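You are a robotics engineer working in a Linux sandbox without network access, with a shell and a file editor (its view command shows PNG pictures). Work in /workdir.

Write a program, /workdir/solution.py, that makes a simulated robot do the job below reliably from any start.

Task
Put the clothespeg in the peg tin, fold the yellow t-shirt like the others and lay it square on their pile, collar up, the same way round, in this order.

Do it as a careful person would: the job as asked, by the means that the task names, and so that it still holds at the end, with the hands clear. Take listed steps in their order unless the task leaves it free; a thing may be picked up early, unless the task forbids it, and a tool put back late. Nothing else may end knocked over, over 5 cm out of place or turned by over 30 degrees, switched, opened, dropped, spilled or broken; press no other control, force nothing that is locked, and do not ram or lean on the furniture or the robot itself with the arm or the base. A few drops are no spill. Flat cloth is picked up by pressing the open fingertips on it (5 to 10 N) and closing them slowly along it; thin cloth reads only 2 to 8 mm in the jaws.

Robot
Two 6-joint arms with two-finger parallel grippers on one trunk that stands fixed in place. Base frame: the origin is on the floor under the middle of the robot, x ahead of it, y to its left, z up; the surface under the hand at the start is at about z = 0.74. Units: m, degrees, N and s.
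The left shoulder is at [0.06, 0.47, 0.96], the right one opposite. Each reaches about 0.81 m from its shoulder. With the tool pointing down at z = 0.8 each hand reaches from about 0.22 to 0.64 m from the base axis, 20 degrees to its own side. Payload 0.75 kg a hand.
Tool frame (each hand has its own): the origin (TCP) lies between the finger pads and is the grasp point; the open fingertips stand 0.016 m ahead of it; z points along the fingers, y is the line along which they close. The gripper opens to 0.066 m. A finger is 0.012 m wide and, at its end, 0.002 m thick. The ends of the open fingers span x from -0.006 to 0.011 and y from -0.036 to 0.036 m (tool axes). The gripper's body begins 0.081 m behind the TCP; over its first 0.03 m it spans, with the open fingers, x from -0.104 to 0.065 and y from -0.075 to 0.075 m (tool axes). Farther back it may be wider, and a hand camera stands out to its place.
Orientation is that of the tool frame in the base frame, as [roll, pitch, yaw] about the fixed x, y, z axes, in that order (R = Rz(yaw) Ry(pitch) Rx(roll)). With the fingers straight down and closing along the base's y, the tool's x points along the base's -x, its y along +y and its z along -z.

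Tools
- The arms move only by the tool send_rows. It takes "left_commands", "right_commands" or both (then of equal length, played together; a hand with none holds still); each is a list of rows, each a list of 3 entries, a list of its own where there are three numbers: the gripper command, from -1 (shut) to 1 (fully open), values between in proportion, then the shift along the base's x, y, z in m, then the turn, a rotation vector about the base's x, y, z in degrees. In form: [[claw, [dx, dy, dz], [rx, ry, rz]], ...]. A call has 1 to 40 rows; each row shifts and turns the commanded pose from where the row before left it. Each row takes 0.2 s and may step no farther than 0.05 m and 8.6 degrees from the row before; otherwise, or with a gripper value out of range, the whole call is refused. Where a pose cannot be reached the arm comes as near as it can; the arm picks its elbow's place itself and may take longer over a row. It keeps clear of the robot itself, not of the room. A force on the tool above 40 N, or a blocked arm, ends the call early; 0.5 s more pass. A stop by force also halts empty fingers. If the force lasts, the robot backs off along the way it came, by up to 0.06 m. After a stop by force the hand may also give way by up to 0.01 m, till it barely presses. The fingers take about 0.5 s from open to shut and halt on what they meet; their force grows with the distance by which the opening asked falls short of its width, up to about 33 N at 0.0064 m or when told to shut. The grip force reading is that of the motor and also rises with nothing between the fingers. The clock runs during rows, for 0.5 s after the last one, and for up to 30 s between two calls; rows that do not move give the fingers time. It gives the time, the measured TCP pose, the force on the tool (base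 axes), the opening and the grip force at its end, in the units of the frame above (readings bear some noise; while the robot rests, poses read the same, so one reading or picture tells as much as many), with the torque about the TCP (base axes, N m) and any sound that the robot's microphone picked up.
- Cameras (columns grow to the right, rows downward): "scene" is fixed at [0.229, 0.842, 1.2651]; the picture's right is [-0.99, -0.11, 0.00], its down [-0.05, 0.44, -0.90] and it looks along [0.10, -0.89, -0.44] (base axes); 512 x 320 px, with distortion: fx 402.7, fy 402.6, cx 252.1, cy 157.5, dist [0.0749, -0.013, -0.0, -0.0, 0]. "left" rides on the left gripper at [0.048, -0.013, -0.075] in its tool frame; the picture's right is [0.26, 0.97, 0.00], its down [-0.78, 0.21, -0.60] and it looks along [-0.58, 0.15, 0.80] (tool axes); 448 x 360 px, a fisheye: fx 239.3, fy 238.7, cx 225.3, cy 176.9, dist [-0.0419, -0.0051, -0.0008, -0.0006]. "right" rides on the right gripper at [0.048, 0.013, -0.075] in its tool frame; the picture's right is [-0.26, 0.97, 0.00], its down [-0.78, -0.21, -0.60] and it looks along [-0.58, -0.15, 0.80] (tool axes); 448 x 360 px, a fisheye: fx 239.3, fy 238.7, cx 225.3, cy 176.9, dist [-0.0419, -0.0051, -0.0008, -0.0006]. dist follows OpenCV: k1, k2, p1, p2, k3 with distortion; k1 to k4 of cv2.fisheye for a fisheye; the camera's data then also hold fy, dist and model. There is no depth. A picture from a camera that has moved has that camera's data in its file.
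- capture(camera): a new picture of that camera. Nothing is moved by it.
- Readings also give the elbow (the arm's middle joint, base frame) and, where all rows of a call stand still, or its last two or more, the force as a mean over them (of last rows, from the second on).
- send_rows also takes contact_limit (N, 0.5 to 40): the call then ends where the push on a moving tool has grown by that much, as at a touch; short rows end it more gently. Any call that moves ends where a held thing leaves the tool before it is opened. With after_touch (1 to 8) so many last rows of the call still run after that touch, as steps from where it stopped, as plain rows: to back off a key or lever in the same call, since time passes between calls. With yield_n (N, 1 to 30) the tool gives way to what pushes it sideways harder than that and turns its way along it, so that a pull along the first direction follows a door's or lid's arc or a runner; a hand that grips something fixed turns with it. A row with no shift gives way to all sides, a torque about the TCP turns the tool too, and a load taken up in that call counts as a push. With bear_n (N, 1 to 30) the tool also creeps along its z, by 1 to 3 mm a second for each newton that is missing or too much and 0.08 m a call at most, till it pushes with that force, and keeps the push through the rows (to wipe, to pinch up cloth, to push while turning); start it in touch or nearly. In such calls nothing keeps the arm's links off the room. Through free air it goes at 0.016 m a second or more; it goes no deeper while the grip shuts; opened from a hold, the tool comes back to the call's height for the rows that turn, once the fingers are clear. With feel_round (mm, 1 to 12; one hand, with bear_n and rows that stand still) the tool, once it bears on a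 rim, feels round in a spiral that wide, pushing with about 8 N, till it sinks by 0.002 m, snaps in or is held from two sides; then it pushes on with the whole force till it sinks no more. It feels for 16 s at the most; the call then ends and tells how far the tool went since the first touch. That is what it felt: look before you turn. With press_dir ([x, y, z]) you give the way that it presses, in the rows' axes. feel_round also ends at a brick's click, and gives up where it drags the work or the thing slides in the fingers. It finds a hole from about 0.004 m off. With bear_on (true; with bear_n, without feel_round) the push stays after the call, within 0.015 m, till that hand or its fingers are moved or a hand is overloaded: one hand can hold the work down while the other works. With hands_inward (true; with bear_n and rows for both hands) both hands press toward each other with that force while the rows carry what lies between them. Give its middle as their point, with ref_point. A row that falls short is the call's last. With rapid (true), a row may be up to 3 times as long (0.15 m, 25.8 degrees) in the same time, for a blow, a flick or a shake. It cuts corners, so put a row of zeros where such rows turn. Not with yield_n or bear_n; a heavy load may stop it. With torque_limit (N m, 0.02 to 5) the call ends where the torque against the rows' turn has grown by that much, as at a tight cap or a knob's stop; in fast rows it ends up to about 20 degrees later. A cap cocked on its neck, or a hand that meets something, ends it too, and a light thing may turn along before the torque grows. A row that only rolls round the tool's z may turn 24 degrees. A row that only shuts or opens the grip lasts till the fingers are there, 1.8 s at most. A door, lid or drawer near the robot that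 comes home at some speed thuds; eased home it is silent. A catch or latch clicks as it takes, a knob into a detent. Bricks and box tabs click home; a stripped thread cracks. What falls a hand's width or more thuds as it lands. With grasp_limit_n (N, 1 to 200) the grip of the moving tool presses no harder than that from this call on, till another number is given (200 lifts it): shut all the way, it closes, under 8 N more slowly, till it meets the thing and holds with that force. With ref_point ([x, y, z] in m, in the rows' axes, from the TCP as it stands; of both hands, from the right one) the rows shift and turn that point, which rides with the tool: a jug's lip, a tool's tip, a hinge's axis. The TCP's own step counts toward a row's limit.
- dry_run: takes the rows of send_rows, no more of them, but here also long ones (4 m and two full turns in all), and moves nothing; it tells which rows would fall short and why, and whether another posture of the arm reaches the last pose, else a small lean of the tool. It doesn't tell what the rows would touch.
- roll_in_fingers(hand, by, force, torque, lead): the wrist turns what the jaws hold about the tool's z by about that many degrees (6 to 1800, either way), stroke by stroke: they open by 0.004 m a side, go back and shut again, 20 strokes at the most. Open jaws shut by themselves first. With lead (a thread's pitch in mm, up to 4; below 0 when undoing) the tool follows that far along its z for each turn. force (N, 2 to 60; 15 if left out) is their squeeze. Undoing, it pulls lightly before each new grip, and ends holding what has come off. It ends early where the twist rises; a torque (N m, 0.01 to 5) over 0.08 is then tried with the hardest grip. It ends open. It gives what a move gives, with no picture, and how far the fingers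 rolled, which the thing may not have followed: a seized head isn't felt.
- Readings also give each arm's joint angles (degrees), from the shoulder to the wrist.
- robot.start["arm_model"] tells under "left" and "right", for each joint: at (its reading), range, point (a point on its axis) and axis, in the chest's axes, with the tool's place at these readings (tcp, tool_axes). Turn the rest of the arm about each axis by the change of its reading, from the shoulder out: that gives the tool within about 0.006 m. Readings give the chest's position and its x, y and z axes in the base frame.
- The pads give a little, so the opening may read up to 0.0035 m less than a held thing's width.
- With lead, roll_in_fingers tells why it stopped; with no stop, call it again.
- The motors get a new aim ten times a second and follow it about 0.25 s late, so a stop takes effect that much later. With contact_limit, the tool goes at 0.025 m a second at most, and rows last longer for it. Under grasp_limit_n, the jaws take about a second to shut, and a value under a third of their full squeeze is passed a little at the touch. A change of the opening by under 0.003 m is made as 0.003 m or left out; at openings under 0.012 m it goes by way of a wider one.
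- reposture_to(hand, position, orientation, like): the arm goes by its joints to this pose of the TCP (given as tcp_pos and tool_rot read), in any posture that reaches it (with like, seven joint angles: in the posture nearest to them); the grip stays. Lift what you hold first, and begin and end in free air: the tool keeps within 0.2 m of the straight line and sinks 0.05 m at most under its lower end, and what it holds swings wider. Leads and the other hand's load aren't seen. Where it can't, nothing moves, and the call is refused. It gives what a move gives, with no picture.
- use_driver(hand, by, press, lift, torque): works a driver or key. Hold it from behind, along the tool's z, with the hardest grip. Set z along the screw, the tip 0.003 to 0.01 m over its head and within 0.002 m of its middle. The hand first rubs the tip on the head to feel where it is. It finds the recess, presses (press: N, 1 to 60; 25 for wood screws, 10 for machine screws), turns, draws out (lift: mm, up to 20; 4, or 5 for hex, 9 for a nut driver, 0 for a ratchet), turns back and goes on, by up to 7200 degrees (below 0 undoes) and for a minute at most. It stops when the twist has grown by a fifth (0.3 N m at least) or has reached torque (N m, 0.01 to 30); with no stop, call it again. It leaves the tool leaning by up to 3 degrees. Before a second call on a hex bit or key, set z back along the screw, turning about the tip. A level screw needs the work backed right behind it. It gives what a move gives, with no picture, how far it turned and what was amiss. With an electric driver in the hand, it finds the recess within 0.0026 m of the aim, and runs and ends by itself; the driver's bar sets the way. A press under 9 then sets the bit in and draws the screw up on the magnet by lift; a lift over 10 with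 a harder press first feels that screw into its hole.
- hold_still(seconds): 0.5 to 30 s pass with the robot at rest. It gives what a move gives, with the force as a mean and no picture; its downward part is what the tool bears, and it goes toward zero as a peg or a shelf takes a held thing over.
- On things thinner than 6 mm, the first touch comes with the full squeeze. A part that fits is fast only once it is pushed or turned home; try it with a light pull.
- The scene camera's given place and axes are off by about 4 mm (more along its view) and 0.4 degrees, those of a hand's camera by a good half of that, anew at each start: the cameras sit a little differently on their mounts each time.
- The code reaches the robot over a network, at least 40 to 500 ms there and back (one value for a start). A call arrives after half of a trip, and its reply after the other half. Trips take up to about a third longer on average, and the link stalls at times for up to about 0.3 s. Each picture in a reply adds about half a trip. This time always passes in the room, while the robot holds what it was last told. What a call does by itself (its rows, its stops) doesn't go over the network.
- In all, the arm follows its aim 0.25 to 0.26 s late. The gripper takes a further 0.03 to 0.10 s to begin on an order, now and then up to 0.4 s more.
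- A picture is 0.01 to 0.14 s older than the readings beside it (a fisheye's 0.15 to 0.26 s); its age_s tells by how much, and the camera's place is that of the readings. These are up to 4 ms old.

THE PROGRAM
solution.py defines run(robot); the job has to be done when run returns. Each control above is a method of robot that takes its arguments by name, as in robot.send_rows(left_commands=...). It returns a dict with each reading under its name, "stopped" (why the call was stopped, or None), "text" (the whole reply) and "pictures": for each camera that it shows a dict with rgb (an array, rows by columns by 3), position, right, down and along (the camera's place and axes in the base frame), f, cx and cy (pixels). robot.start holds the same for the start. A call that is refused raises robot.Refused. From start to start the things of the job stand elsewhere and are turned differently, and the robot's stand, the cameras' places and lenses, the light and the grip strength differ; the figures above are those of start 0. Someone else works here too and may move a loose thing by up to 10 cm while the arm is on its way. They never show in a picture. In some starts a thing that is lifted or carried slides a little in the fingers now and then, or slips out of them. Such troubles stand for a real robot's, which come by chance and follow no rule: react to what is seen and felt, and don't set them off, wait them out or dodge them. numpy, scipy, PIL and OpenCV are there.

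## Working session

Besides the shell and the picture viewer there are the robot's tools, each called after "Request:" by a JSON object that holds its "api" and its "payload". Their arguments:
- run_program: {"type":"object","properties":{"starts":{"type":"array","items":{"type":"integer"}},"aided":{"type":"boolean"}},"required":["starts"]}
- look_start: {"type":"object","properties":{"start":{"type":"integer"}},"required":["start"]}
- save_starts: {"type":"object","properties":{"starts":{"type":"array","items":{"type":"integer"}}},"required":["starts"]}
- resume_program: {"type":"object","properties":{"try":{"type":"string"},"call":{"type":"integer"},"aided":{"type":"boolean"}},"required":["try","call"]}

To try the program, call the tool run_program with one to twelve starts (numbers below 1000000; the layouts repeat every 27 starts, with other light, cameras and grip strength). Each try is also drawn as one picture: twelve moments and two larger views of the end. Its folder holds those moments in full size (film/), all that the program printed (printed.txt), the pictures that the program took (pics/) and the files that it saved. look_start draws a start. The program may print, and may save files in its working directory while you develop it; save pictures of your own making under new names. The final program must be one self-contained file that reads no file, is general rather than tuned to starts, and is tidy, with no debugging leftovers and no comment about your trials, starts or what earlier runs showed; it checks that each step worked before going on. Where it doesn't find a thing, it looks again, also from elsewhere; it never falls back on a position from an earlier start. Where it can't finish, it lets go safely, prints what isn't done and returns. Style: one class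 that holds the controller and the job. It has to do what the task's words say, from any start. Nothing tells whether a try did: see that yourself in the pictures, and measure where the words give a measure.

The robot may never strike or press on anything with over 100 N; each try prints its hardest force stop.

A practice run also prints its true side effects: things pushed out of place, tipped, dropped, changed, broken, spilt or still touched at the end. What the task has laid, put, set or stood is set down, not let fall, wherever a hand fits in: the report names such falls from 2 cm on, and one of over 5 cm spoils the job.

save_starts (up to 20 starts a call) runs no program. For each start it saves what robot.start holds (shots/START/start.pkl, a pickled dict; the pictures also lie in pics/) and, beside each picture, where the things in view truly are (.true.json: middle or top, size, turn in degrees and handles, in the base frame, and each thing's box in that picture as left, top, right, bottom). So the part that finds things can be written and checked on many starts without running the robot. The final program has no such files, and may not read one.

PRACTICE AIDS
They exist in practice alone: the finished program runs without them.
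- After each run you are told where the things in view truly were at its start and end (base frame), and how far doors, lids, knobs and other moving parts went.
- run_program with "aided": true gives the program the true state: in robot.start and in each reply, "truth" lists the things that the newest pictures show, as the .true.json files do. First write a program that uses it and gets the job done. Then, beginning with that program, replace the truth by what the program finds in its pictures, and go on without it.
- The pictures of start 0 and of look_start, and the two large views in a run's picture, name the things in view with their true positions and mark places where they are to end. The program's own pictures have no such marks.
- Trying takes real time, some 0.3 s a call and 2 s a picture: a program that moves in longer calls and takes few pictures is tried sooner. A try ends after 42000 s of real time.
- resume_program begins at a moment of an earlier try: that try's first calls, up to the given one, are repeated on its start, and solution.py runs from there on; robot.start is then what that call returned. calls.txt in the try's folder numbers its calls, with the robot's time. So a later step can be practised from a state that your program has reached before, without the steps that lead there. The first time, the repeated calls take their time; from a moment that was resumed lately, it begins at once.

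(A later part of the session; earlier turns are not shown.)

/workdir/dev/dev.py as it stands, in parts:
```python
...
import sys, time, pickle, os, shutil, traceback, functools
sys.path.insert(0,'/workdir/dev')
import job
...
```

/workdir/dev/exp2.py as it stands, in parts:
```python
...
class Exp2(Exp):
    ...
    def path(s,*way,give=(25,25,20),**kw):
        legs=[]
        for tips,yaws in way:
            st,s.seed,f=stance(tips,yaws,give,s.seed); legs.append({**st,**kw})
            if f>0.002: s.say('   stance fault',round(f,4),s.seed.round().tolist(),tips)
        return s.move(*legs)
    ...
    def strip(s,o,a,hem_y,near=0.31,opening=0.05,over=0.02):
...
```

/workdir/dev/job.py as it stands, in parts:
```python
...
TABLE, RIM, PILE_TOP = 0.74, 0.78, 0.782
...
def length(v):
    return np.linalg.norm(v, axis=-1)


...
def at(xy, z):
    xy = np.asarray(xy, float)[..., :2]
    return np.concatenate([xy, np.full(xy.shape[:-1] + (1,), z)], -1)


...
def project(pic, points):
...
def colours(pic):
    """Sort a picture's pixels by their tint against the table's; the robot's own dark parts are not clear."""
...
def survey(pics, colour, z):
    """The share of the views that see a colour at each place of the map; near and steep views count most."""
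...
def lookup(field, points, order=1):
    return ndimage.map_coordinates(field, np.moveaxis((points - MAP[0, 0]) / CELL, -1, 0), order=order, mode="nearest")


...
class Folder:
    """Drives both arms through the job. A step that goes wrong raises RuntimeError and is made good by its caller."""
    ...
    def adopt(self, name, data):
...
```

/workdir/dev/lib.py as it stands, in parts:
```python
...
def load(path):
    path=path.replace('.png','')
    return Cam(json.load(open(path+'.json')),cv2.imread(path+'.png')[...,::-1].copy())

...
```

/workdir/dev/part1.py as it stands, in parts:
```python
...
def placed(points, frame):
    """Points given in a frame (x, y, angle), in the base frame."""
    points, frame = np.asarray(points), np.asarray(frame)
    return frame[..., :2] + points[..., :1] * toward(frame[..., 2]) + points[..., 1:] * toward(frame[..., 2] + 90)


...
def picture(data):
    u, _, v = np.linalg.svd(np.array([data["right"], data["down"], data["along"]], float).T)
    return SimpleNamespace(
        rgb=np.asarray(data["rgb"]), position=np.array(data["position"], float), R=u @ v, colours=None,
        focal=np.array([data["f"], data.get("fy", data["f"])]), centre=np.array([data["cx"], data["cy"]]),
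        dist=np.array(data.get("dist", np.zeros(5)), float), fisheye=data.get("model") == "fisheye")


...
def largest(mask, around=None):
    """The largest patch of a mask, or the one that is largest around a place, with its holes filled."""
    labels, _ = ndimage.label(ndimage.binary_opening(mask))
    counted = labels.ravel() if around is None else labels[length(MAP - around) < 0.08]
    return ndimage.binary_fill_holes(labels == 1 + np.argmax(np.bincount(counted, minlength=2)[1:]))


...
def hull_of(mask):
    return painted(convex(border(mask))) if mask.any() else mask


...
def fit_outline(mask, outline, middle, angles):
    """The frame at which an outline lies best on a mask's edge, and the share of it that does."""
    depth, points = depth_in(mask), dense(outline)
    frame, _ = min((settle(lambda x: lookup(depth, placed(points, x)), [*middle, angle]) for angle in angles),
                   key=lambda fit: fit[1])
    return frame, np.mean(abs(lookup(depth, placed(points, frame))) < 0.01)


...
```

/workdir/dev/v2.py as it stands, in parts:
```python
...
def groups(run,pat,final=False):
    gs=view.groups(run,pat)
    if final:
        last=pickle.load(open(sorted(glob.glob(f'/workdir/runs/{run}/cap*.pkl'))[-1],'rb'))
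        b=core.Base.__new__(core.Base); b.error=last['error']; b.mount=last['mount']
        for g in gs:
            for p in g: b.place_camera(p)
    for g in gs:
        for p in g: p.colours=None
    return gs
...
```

View /workdir/runs/017_start3/film.png

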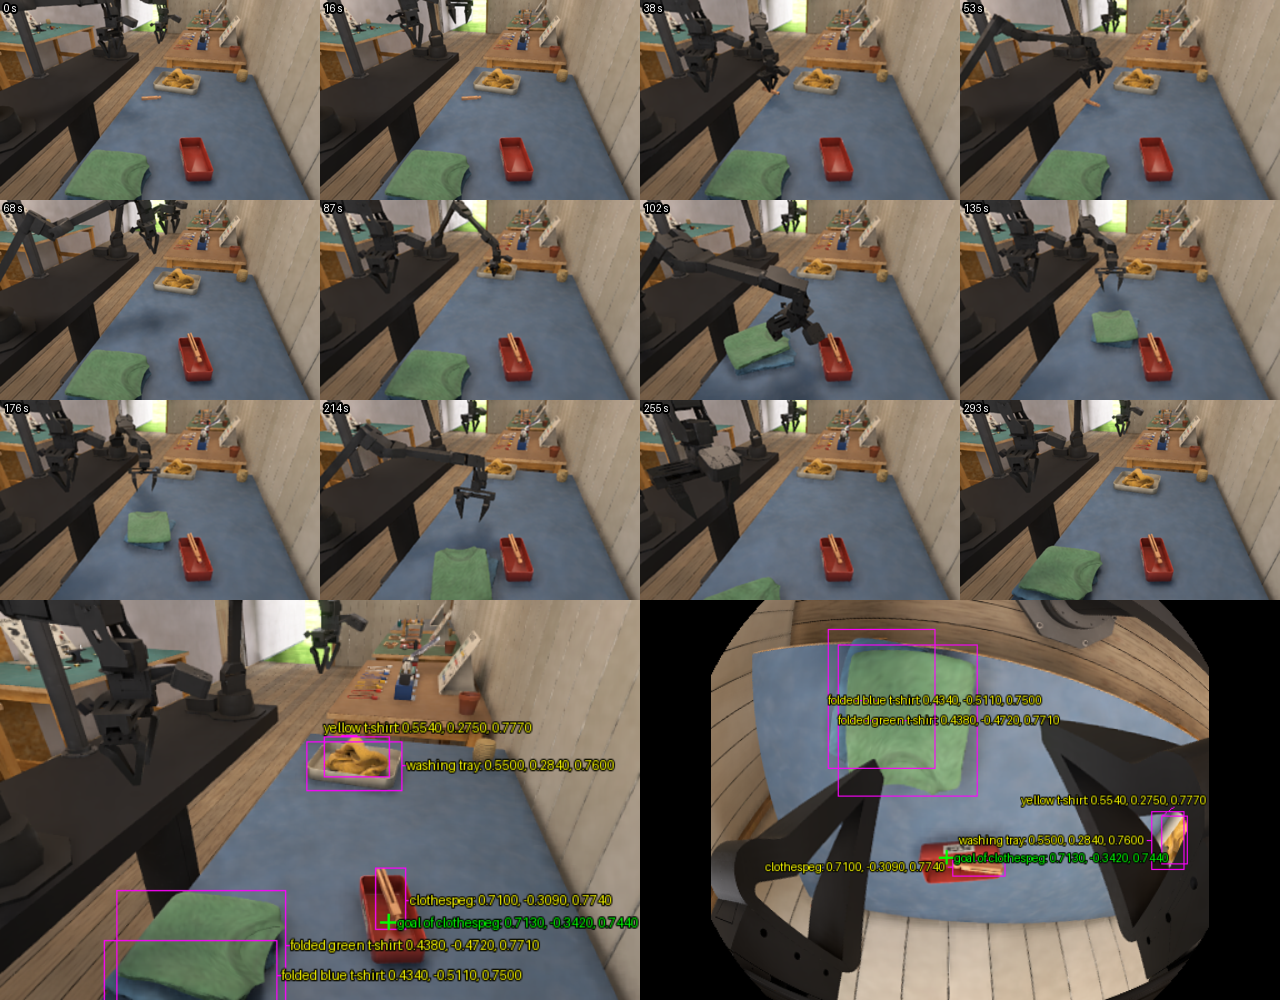

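```bash
cd /workdir; cat > dev/pushlog.py <<'E'
import sys,re,ast
import numpy as np
for run in sys.argv[1:]:
    print(run); g=None
    for l in open(f'/workdir/runs/{run}/log.txt'):
        if 'plan_pushes' in l:
            m=re.search(r"\('(\w+)', '(.*?)', '(.*?)'\)",l)
            if m: print('  push',*m.groups(),'of',l.count("('"),end=' ')
        if '> find_pile' in l: print('want',l.split('find_pile')[1].strip()[1:-1],end=' ')
        if 'true folded green' in l: g=l.split()[4:6]
        if 'true folded blue' in l and g and seen:
            b=l.split()[4:6]; G=np.array(ast.literal_eval(g[0])); B=np.array(ast.literal_eval(b[0])); a=np.radians(float(g[1])+90); d=(B-G)[:2]
            print('got',G[:2],float(g[1])+90,'blue rel',(np.array([d@[np.cos(a),np.sin(a)],d@[-np.sin(a),np.cos(a)]])*1000).round(),float(b[1])-float(g[1]),G[2],B[2]); seen=False
        if '= find_pile' in l: seen=True
        elif '> take_stock' in l: seen=False
E
python3 dev/pushlog.py 017_start3 017_start5 017_start20; python3 - <<'E'
import pickle,glob
for run in ('017_start3','017_start5','017_start20'):
    last=None
    for f in sorted(glob.glob(f'/workdir/runs/{run}/cap0[1-5]*.pkl')):
        c=pickle.load(open(f,'rb')); t=c['truth']['clothespeg']; v=(t['centre'],t['yaw'],t['tilt'])
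        if v!=last: print(run,f.split('/')[-1],v)
        last=v
E
grep -h "peg_in\|deliver_peg \[0\|#.*deliver" runs/017_start5/log.txt runs/017_start20/log.txt | cut -c1-150; ls runs/017_start3/film
```

```text
017_start3
want [0.467, -0.482, 4.297] got [ 0.466 -0.482] 3.0 blue rel [12. -7.] -3.0 0.771 0.75
  push right [0.52, -0.569, 93.825] [0.519, -0.373, 146.766] of 2 want [0.418, -0.366, 56.766] got [ 0.422 -0.343] 46.0 blue rel [ 15. -40.] -16.0 0.771 0.75
  push right [0.338, -0.309, 317.2] [0.357, -0.349, 326.482] of 2 want [0.445, -0.375, 56.482] got [ 0.445 -0.366] 54.0 blue rel [ 13. -15.] -22.0 0.771 0.75
  push right [0.405, -0.471, 55.953] [0.563, -0.228, 117.833] of 1 want [0.492, -0.146, 117.833] got [ 0.482 -0.141] 117.0 blue rel [  5. -10.] -23.0 0.771 0.75
  push left [0.467, -0.035, 297.629] [0.496, -0.091, 290.753] of 4 want [0.501, -0.203, 110.753] got [ 0.524 -0.199] 114.0 blue rel [  3. -13.] -23.0 0.771 0.75
  push right [0.565, -0.301, 114.581] [0.463, -0.213, 86.736] of 4 want [0.477, -0.107, 86.736] got [ 0.476 -0.104] 96.0 blue rel [  0. -15.] -22.0 0.771 0.75
  push left [0.465, -0.003, 277.036] [0.453, -0.078, 285.286] of 4 want [0.483, -0.18, 105.286] got [ 0.485 -0.173] 105.0 blue rel [ -2. -17.] -22.0 0.771 0.75
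  push left [0.476, -0.07, 285.391] [0.468, -0.107, 289.517] of 4 want [0.489, -0.212, 109.517] got [ 0.504 -0.209] 108.0 blue rel [ -1. -14.] -21.0 0.771 0.75
  push right [0.49, -0.107, 288.503] [0.51, -0.225, 288.503] of 3 want [0.528, -0.331, 108.503] got [ 0.545 -0.333] 116.0 blue rel [  8. -11.] -21.0 0.771 0.75
  push right [0.61, -0.423, 117.248] [0.549, -0.377, 108.998] of 3 want [0.5, -0.282, 108.998] got [ 0.511 -0.278] 108.0 blue rel [-18. -17.] -18.0 0.771 0.75
  push right [0.513, -0.17, 289.039] [0.55, -0.33, 271.163] of 3 want [0.517, -0.437, 91.163] got [ 0.553 -0.449] 109.0 blue rel [  3. -20.] -19.0 0.771 0.75
  push right [0.606, -0.546, 110.01] [0.543, -0.483, 100.384] of 3 want [0.509, -0.381, 100.384] got [ 0.523 -0.381] 101.0 blue rel [-39. -30.] -16.0 0.771 0.75
  push right [0.526, -0.276, 282.12] [0.538, -0.64, 201.676] of 2 want [0.431, -0.656, 21.676] got [ 0.423 -0.663] 34.0 blue rel [  3. -27.] -12.0 0.771 0.75
  push right [0.348, -0.742, 35.613] [0.425, -0.666, 35.613] of 2 want [0.502, -0.591, 35.613] got [ 0.505 -0.603] 34.0 blue rel [-26. -28.] -12.0 0.771 0.75
  push right [0.522, -0.704, 124.866] [0.426, -0.573, 90.832] of 1 want [0.465, -0.485, 0.832] got [ 0.484 -0.481] -8.0 blue rel [-25. -34.] -11.0 0.771 0.75
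  push right [0.592, -0.465, 172.648] [0.565, -0.439, 182.273] of 1 want [0.46, -0.475, 2.273] got [ 0.438 -0.472] 1.0 blue rel [ -5. -39.] -11.0 0.771 0.75
017_start5
want [0.422, -0.375, 7.865] got [ 0.427 -0.371] 7.0 blue rel [13. -4.] -2.0 0.771 0.75
  push right [0.468, -0.458, 97.457] [0.452, -0.217, 164.837] of 2 want [0.357, -0.23, 74.837] got [ 0.361 -0.191] 56.0 blue rel [ 18. -50.] -17.0 0.771 0.75
  push right [0.305, -0.116, 326.848] [0.387, -0.152, 308.284] of 3 want [0.41, -0.246, 38.284] got [ 0.415 -0.243] 38.0 blue rel [28.  1.] -3.0 0.771 0.75
  push right [0.494, -0.294, 128.338] [0.465, -0.189, 157.215] of 2 want [0.369, -0.19, 67.215] got [ 0.366 -0.191] 69.0 blue rel [27. -1.] -3.0 0.771 0.75
  push right [0.356, -0.307, 69.536] [0.439, -0.232, 98.413] of 1 want [0.392, -0.131, 98.413] got [ 0.387 -0.13 ] 96.0 blue rel [ 0. -8.] -12.0 0.771 0.75
  push right [0.374, -0.03, 276.091] [0.379, -0.077, 276.091] of 3 want [0.391, -0.183, 96.091] got [ 0.404 -0.187] 97.0 blue rel [ 2. -7.] -11.0 0.771 0.75
  push right [0.419, -0.083, 278.265] [0.489, -0.322, 210.886] of 2 want [0.382, -0.349, 30.886] got [ 0.373 -0.352] 44.0 blue rel [ 1. -6.] -10.0 0.771 0.75
  push right [0.332, -0.269, 315.22] [0.433, -0.31, 286.343] of 2 want [0.421, -0.405, 16.343] got [ 0.419 -0.403] 17.0 blue rel [10.  8.] -5.0 0.771 0.75
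  push right [0.393, -0.506, 107.321] [0.388, -0.469, 103.196] of 1 want [0.414, -0.372, 13.196] got [ 0.416 -0.365] 14.0 blue rel [10.  2.] -4.0 0.771 0.75
  push right [0.436, -0.272, 284.661] [0.448, -0.286, 279.848] of 1 want [0.414, -0.381, 9.848] got [ 0.414 -0.376] 8.0 blue rel [12.  9.] 0.0 0.771 0.75
017_start20
want [0.431, -0.242, 5.213] got [ 0.439 -0.242] 5.0 blue rel [14. -5.] -3.0 0.771 0.75
  push right [0.371, -0.159, 275.457] [0.453, -0.437, 357.275] of 2 want [0.543, -0.391, 87.275] got [ 0.546 -0.371] 84.0 blue rel [10. -8.] -6.0 0.771 0.75
  push right [0.54, -0.266, 264.826] [0.52, -0.289, 271.014] of 2 want [0.53, -0.395, 91.014] got [ 0.539 -0.401] 88.0 blue rel [ 9. -7.] -6.0 0.771 0.75
  push right [0.548, -0.509, 88.834] [0.537, -0.233, 119.086] of 1 want [0.47, -0.149, 119.086] got [ 0.5   -0.145] 114.0 blue rel [-78.  15.] -19.0 0.771 0.75
  push right [0.571, -0.226, 115.561] [0.566, -0.215, 116.936] of 1 want [0.487, -0.136, 116.936] got [ 0.498 -0.14 ] 115.0 blue rel [-77.  16.] -19.0 0.771 0.75
  push right [0.53, -0.241, 115.503] [0.373, 0.016, 50.529] of 3 want [0.446, 0.093, 50.529] got [0.457 0.082] 53.0 blue rel [-88.   7.] -15.0 0.771 0.75
  push left [0.496, 0.174, 234.136] [0.414, 0.014, 234.136] of 3 want [0.366, -0.082, 54.136] got [ 0.378 -0.078] 56.0 blue rel [-6. 16.] -17.0 0.771 0.75
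  push right [0.322, 0.008, 327.055] [0.469, -0.194, 299.554] of 2 want [0.471, -0.294, 29.554] got [ 0.469 -0.287] 17.0 blue rel [ 4. 72.] -12.0 0.771 0.75
  push right [0.474, -0.376, 108.401] [0.431, -0.336, 96.025] of 1 want [0.435, -0.247, 6.025] got [ 0.446 -0.247] 9.0 blue rel [10. 32.] -4.0 0.771 0.75
017_start3 cap011_left_take_stock.pkl ([0.438, 0.059, 0.748], 22.0, 0)
017_start3 cap029_left_stow_peg.pkl ([0.351, -0.02, 0.748], -21.0, 0)
017_start3 cap047_left_stow_peg.pkl ([0.708, -0.304, 0.775], -59.0, 25)
017_start5 cap011_left_take_stock.pkl ([0.481, 0.144, 0.748], 171.0, 0)
017_start5 cap029_left_stow_peg.pkl ([0.355, -0.015, 0.748], 161.0, 0)
017_start5 cap047_left_stow_peg.pkl ([0.687, -0.39, 0.752], -119.0, 0)
017_start20 cap011_left_take_stock.pkl ([0.395, 0.168, 0.748], 6.0, 0)
017_start20 cap029_left_stow_peg.pkl ([0.365, -0.017, 0.748], -20.0, 0)
017_start20 cap047_left_stow_peg.pkl ([0.717, -0.201, 0.752], -54.0, 0)
  = peg_in [0.484, 0.14, 168.0, 0.74] (cpu 1.0)
   = peg_in [0.488, 0.14, 168.0, 0.74] (cpu 0.3)
#25 stow_peg.deliver_peg [43.9 s,8 rows,real 8/151]  | l [0.36,-0.02,0.824] e[0,2,-1] lean 0 F[0,0,2] w15.0
#26 stow_peg.deliver_peg [45.4 s,3 rows,real 4/155]  | l [0.36,-0.022,0.759] e[0,4,-1] lean 0 F[0,2,0] w15.0
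#27 stow_peg.deliver_peg [47.0 s,3 rows,real 4/160]  | l [0.36,-0.022,0.839] e[-5,10,-21] lean 2 F[0,0,-2] w29.8
  = peg_in [0.356, -0.016, 162.0, 0.74] (cpu 0.7)
   = peg_in [0.36, -0.02, 162.0, 0.74] (cpu 0.4)
#43 stow_peg.deliver_peg [70.4 s,14 rows,real 15/232]  | r [0.685,-0.389,0.83] e[-3,-5,-5] lean 9 F[-8,-1,-1] w15.0
#44 stow_peg.deliver_peg [71.8 s,3 rows,real 6/239]  | r [0.687,-0.384,0.765] e[-3,-6,-1] lean 10 F[0,0,0] w15.0
#45 stow_peg.deliver_peg [73.4 s,3 rows,real 5/243]  | r [0.687,-0.384,0.845] e[-4,-3,-23] lean 9 F[1,0,-2] w29.8
  = peg_in None (cpu 1.0)
  = peg_in [0.388, 0.168, 6.0, 0.74] (cpu 0.8)
   = peg_in [0.392, 0.168, 6.0, 0.74] (cpu 0.4)
#25 stow_peg.deliver_peg [42.8 s,8 rows,real 8/133]  | l [0.36,-0.02,0.824] e[1,3,-2] lean 1 F[1,-2,1] w15.0
#26 stow_peg.deliver_peg [44.2 s,3 rows,real 5/137]  | l [0.359,-0.023,0.759] e[3,5,-1] lean 1 F[-1,2,4] w15.0
#27 stow_peg.deliver_peg [45.8 s,3 rows,real 4/142]  | l [0.359,-0.023,0.839] e[0,10,-24] lean 2 F[0,0,-3] w29.9
  = peg_in [0.36, -0.016, 162.0, 0.74] (cpu 0.7)
   = peg_in [0.36, -0.016, 162.0, 0.74] (cpu 0.4)
#43 stow_peg.deliver_peg [67.4 s,12 rows,real 11/209]  | r [0.702,-0.206,0.833] e[-4,-5,-3] lean 30 F[-9,-3,1] w15.2
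#44 stow_peg.deliver_peg [68.7 s,3 rows,real 4/213]  | r [0.706,-0.201,0.768] e[-1,-6,3] lean 35 F[3,1,3] w15.2
#45 stow_peg.deliver_peg [70.3 s,3 rows,real 5/218]  | r [0.706,-0.201,0.848] e[-4,-8,-25] lean 31 F[-1,0,-2] w30.1
  = peg_in None (cpu 1.0)
00_0s.png
01_16s.png
02_38s.png
03_53s.png
04_68s.png
05_87s.png
06_102s.png
07_135s.png
08_176s.png
09_214s.png
10_255s.png
11_293s.png
```

```bash
cd /workdir; cat > dev/v3.py <<'E'
import sys,glob,pickle,time; sys.path.insert(0,'/workdir/dev')
from job import *
def load(run,lo,hi=None):
    out=[]
    for f in sorted(glob.glob(f'/workdir/runs/{run}/cap*.pkl')):
        n=int(f.split('/cap')[1][:3])
        if (n in lo) if hi is None else lo<=n<=hi:
            c=pickle.load(open(f,'rb')); J=Folder.__new__(Folder); J.error=c['error']; J.mount=c['mount']; p=J.adopt(c['cam'],c['pic']); p.n=n; p.truth=c['truth']; p.tag=c['tag']; out.append(p)
    return out
def job_at(run,n=None):
    fs=sorted(glob.glob(f'/workdir/runs/{run}/*.sav')); f=[f for f in fs if n is None or int(f.split('/')[-1][:3])<=n] or fs[:1]
    S=pickle.load(open(f[-1],'rb')); J=Folder.__new__(Folder); J.__dict__.update(S['job']); J.args=S['args']; return J
class View:
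    """top view: x up, y left"""
    def __init__(s,pics,z=TABLE+0.005,xr=(0.2,0.8),yr=(-0.3,0.5),res=0.0016):
        s.x1,s.y1,s.res=xr[1],yr[1],res; X,Y=np.meshgrid(np.arange(xr[1],xr[0],-res),np.arange(yr[1],yr[0],-res),indexing='ij'); s.G=np.stack([X,Y],-1); P=at(s.G,z); acc=0; W=1e-12
        for p in pics:
            p.colours=p.colours or colours(p); uv=project(p,P).astype(np.float32); r=lambda im: cv2.remap(np.asarray(im,np.float32),uv[...,0],uv[...,1],cv2.INTER_LINEAR)
            v=P-p.position; d=length(v); w=((r(p.colours['clear'])>0.99)+1e-4)*(r(np.ones(p.rgb.shape[:2]))>0.99)*(v@p.R[:,2]>0.3*d)*(v[...,2]**6/d**8)**2
            acc=acc+w[...,None]*r(p.rgb); W=W+w
        s.im=np.ascontiguousarray(np.clip(acc/W[...,None]*1.15,0,255).astype(np.uint8)[...,::-1])
    def px(s,p): return int(round((s.y1-p[1])/s.res)),int(round((s.x1-p[0])/s.res))
    def poly(s,P,c=(0,0,255),closed=True): cv2.polylines(s.im,[np.array([s.px(p) for p in P],np.int32)],closed,c,1,cv2.LINE_AA); return s
    def dot(s,p,c=(255,0,0),r=3): cv2.circle(s.im,s.px(p),r,c,-1); return s
    def mask(s,m,c=(255,255,255)):
        M=lookup(m.astype(np.float32),s.G)>0.5; s.im[M&~ndimage.binary_erosion(M)]=c; return s
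    def text(s,t,y=16): cv2.putText(s.im,t,(4,y),0,0.5,(255,255,255),1,cv2.LINE_AA); return s
def sheet(ims,cols=3,name='m'):
    ims=[getattr(i,'im',i) for i in ims]; h=max(i.shape[0] for i in ims); w=max(i.shape[1] for i in ims)
    ims=[np.pad(i,((0,h-i.shape[0]+2),(0,w-i.shape[1]+2),(0,0))) for i in ims]; ims+=[0*ims[0]]*(-len(ims)%cols)
    cv2.imwrite(f'/workdir/dev/out/{name}.png',np.vstack([np.hstack(ims[i:i+cols]) for i in range(0,len(ims),cols)]))
def raw(p):
    im=np.ascontiguousarray(p.rgb[...,::-1]); cv2.putText(im,'%d %s'%(p.n,p.tag[-22:]),(4,16),0,0.5,(255,255,255),1,cv2.LINE_AA); return im
E
cd dev; python3 - <<'E'
from v3 import *
ims=[]
for ns in ([22],[29,30,32,33,34],[40]):
    P=load('017_start3',ns); c=P[0].truth['clothespeg']['centre']
    v=View(P,TABLE+0.01,(c[0]-0.12,c[0]+0.12),(c[1]-0.14,c[1]+0.14),0.0007).mask(survey(P,'pale',TABLE+0.01)>0.5).mask(survey(P,'table',TABLE+0.01)>0.5,(255,0,0)).dot(c,(0,0,255))
    ims+=[v]
sheet(ims+[raw(p) for p in load('017_start3',[22,30,40])])
E
```

```text
(no output)
```

View /workdir/dev/out/m.png

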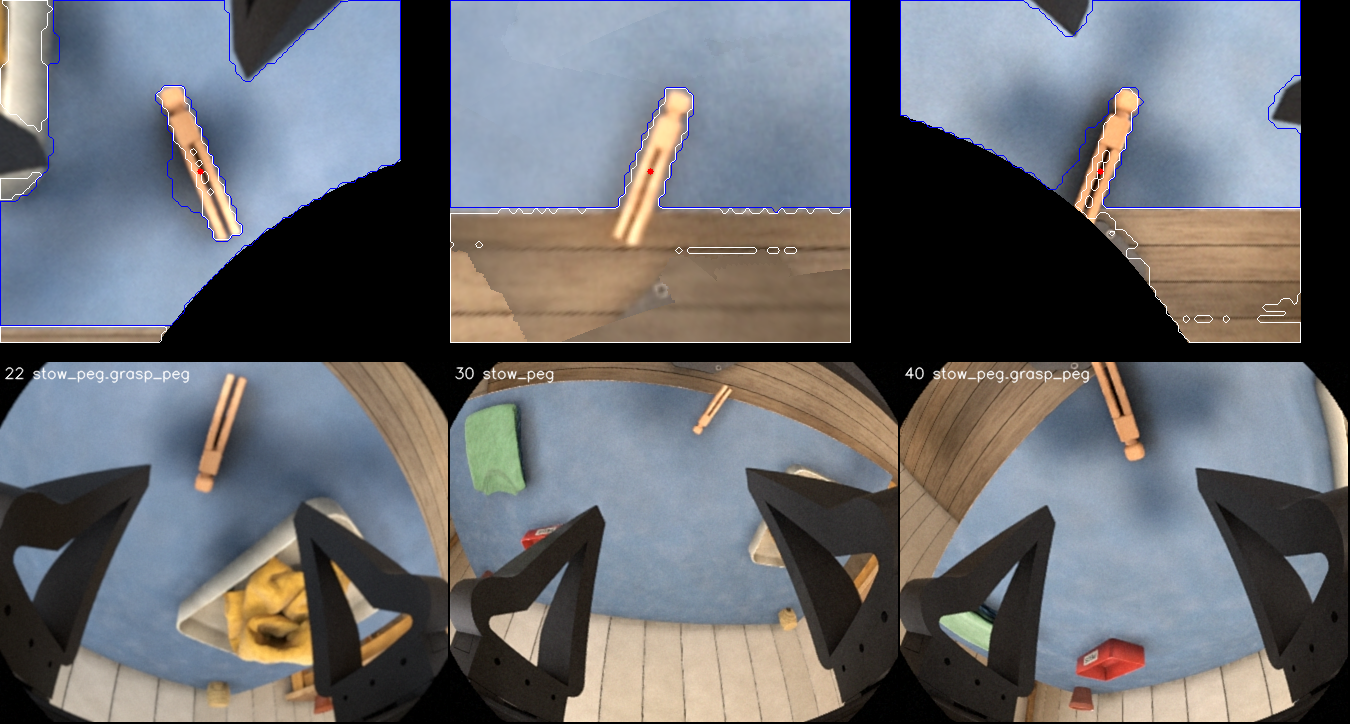

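```bash
cd /workdir/dev; python3 - <<'E'
from v3 import *
import json
for k in range(27):
    s=pickle.load(open(f'/workdir/shots/{k}/start.pkl','rb')); P=[picture(s['pictures']['scene'])]
    m=hull_of(largest(survey(P,'table',TABLE)>0.6))
    T={}
    for f in glob.glob(f'/workdir/shots/{k}/pics/*.true.json'):
        for t in json.load(open(f))['things']: T[t['name']]=t
    e=[MAP_X[m&(abs(MAP_Y-y)<0.01)].min() for y in (-0.2,0.,0.15)]
    print(k,np.round(e,3),'tray',T['washing tray']['centre'][:2],'pile',T.get('folded green t-shirt',{}).get('centre',[0])[:2], 'far',MAP_X[m].max().round(2),'right',MAP_Y[m].min().round(2))
E
```

```text
0 [0.232 0.228 0.228] tray [0.439, 0.35] pile [0.425, -0.335] far 0.97 right -0.72
1 [0.276 0.276 0.28 ] tray [0.492, 0.328] pile [0.457, -0.416] far 0.99 right -0.72
2 [0.244 0.24  0.24 ] tray [0.413, 0.515] pile [0.38, -0.284] far 0.94 right -0.54
3 [0.324 0.324 0.324] tray [0.551, 0.279] pile [0] far 1.0 right -0.52
4 [0.276 0.276 0.276] tray [0.477, 0.311] pile [0] far 0.99 right -0.72
5 [0.22  0.22  0.224] tray [0.399, 0.315] pile [0.427, -0.371] far 0.94 right -0.8
6 [0.264 0.264 0.26 ] tray [0.467, 0.412] pile [0.428, -0.255] far 0.99 right -0.46
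7 [0.256 0.26  0.264] tray [0.463, 0.339] pile [0.414, -0.426] far 0.86 right -0.76
8 [0.372 0.372 0.372] tray [0.573, 0.426] pile [0.512, -0.324] far 1.0 right -0.57
9 [0.228 0.228 0.228] tray [0.428, 0.248] pile [0] far 0.94 right -0.8
10 [0.276 0.276 0.276] tray [0.435, 0.334] pile [0.478, -0.308] far 0.98 right -0.68
11 [0.336 0.34  0.34 ] tray [0.542, 0.292] pile [0] far 1.0 right -0.73
12 [0.212 0.212 0.32 ] tray [0.414, 0.302] pile [0.372, -0.459] far 0.83 right -0.79
13 [0.236 0.236 0.236] tray [0.429, 0.394] pile [0] far 0.94 right -0.64
14 [0.232 0.224 0.224] tray [0.399, 0.281] pile [0] far 0.95 right -0.8
15 [0.264 0.264 0.268] tray [0.479, 0.326] pile [0.434, -0.314] far 0.98 right -0.72
16 [0.224 0.224 0.228] tray [0.445, 0.28] pile [0.408, -0.451] far 0.95 right -0.8
17 [0.276 0.272 0.272] tray [0.436, 0.436] pile [0.411, -0.273] far 0.96 right -0.6
18 [0.224 0.224 0.224] tray [0.402, 0.406] pile [0.391, -0.338] far 0.9 right -0.66
19 [0.268 0.268 0.268] tray [0.461, 0.321] pile [0.432, -0.345] far 0.98 right -0.73
20 [0.28 0.28 0.28] tray [0.481, 0.431] pile [0.439, -0.242] far 0.99 right -0.62
21 [0.268 0.268 0.272] tray [0.449, 0.366] pile [0.424, -0.405] far 0.99 right -0.76
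22 [0.276 0.276 0.276] tray [0.446, 0.367] pile [0.412, -0.233] far 0.98 right -0.62
23 [0.288 0.288 0.372] tray [0.466, 0.317] pile [0.423, -0.44] far 0.87 right -0.65
24 [0.228 0.228 0.228] tray [0.412, 0.201] pile [0] far 0.91 right -0.8
25 [0.224 0.22  0.22 ] tray [0.405, 0.38] pile [0.457, -0.338] far 0.94 right -0.67
26 [0.224 0.224 0.224] tray [0.428, 0.31] pile [0] far 0.94 right -0.76
```

```bash
cd /workdir/dev; python3 - <<'E'
from v3 import *
ims=[]
for run,ns in (('017_start3',[63,65]),('017_start3',[72,74]),('017_start3',[165,167])):
    P=load(run,ns); t=P[-1].truth['washing tray']; c=t['centre']
    m=largest(survey(P,'table',RIM-0.003)<0.5,np.array(c[:2])); f,share=fit_outline(m,TRAY,np.array(c[:2]),t['yaw']+90+np.array([-15,15]))
    v=View(P,RIM,(c[0]-0.25,c[0]+0.25),(c[1]-0.25,c[1]+0.25),0.0012).mask(m).mask(survey(P,'pale',RIM)>0.5,(0,255,0)).poly(placed(TRAY,f)).text('%.2f'%share)
    ims+=[v]
sheet(ims)
E
grep -h "tray_in" ../runs/017_start5/log.txt ../runs/017_start20/log.txt
```

```text
  = tray_in [0.403, 0.313, 180.563] (cpu 0.3)
   = tray_in None (cpu 0.2)
   = tray_in None (cpu 0.1)
  = tray_in None (cpu 0.1)
  = tray_in None (cpu 0.1)
  = tray_in [0.474, 0.433, -14.019] (cpu 0.4)
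   = tray_in None (cpu 0.1)
   = tray_in None (cpu 0.1)
  = tray_in None (cpu 0.1)
  = tray_in None (cpu 0.1)
```

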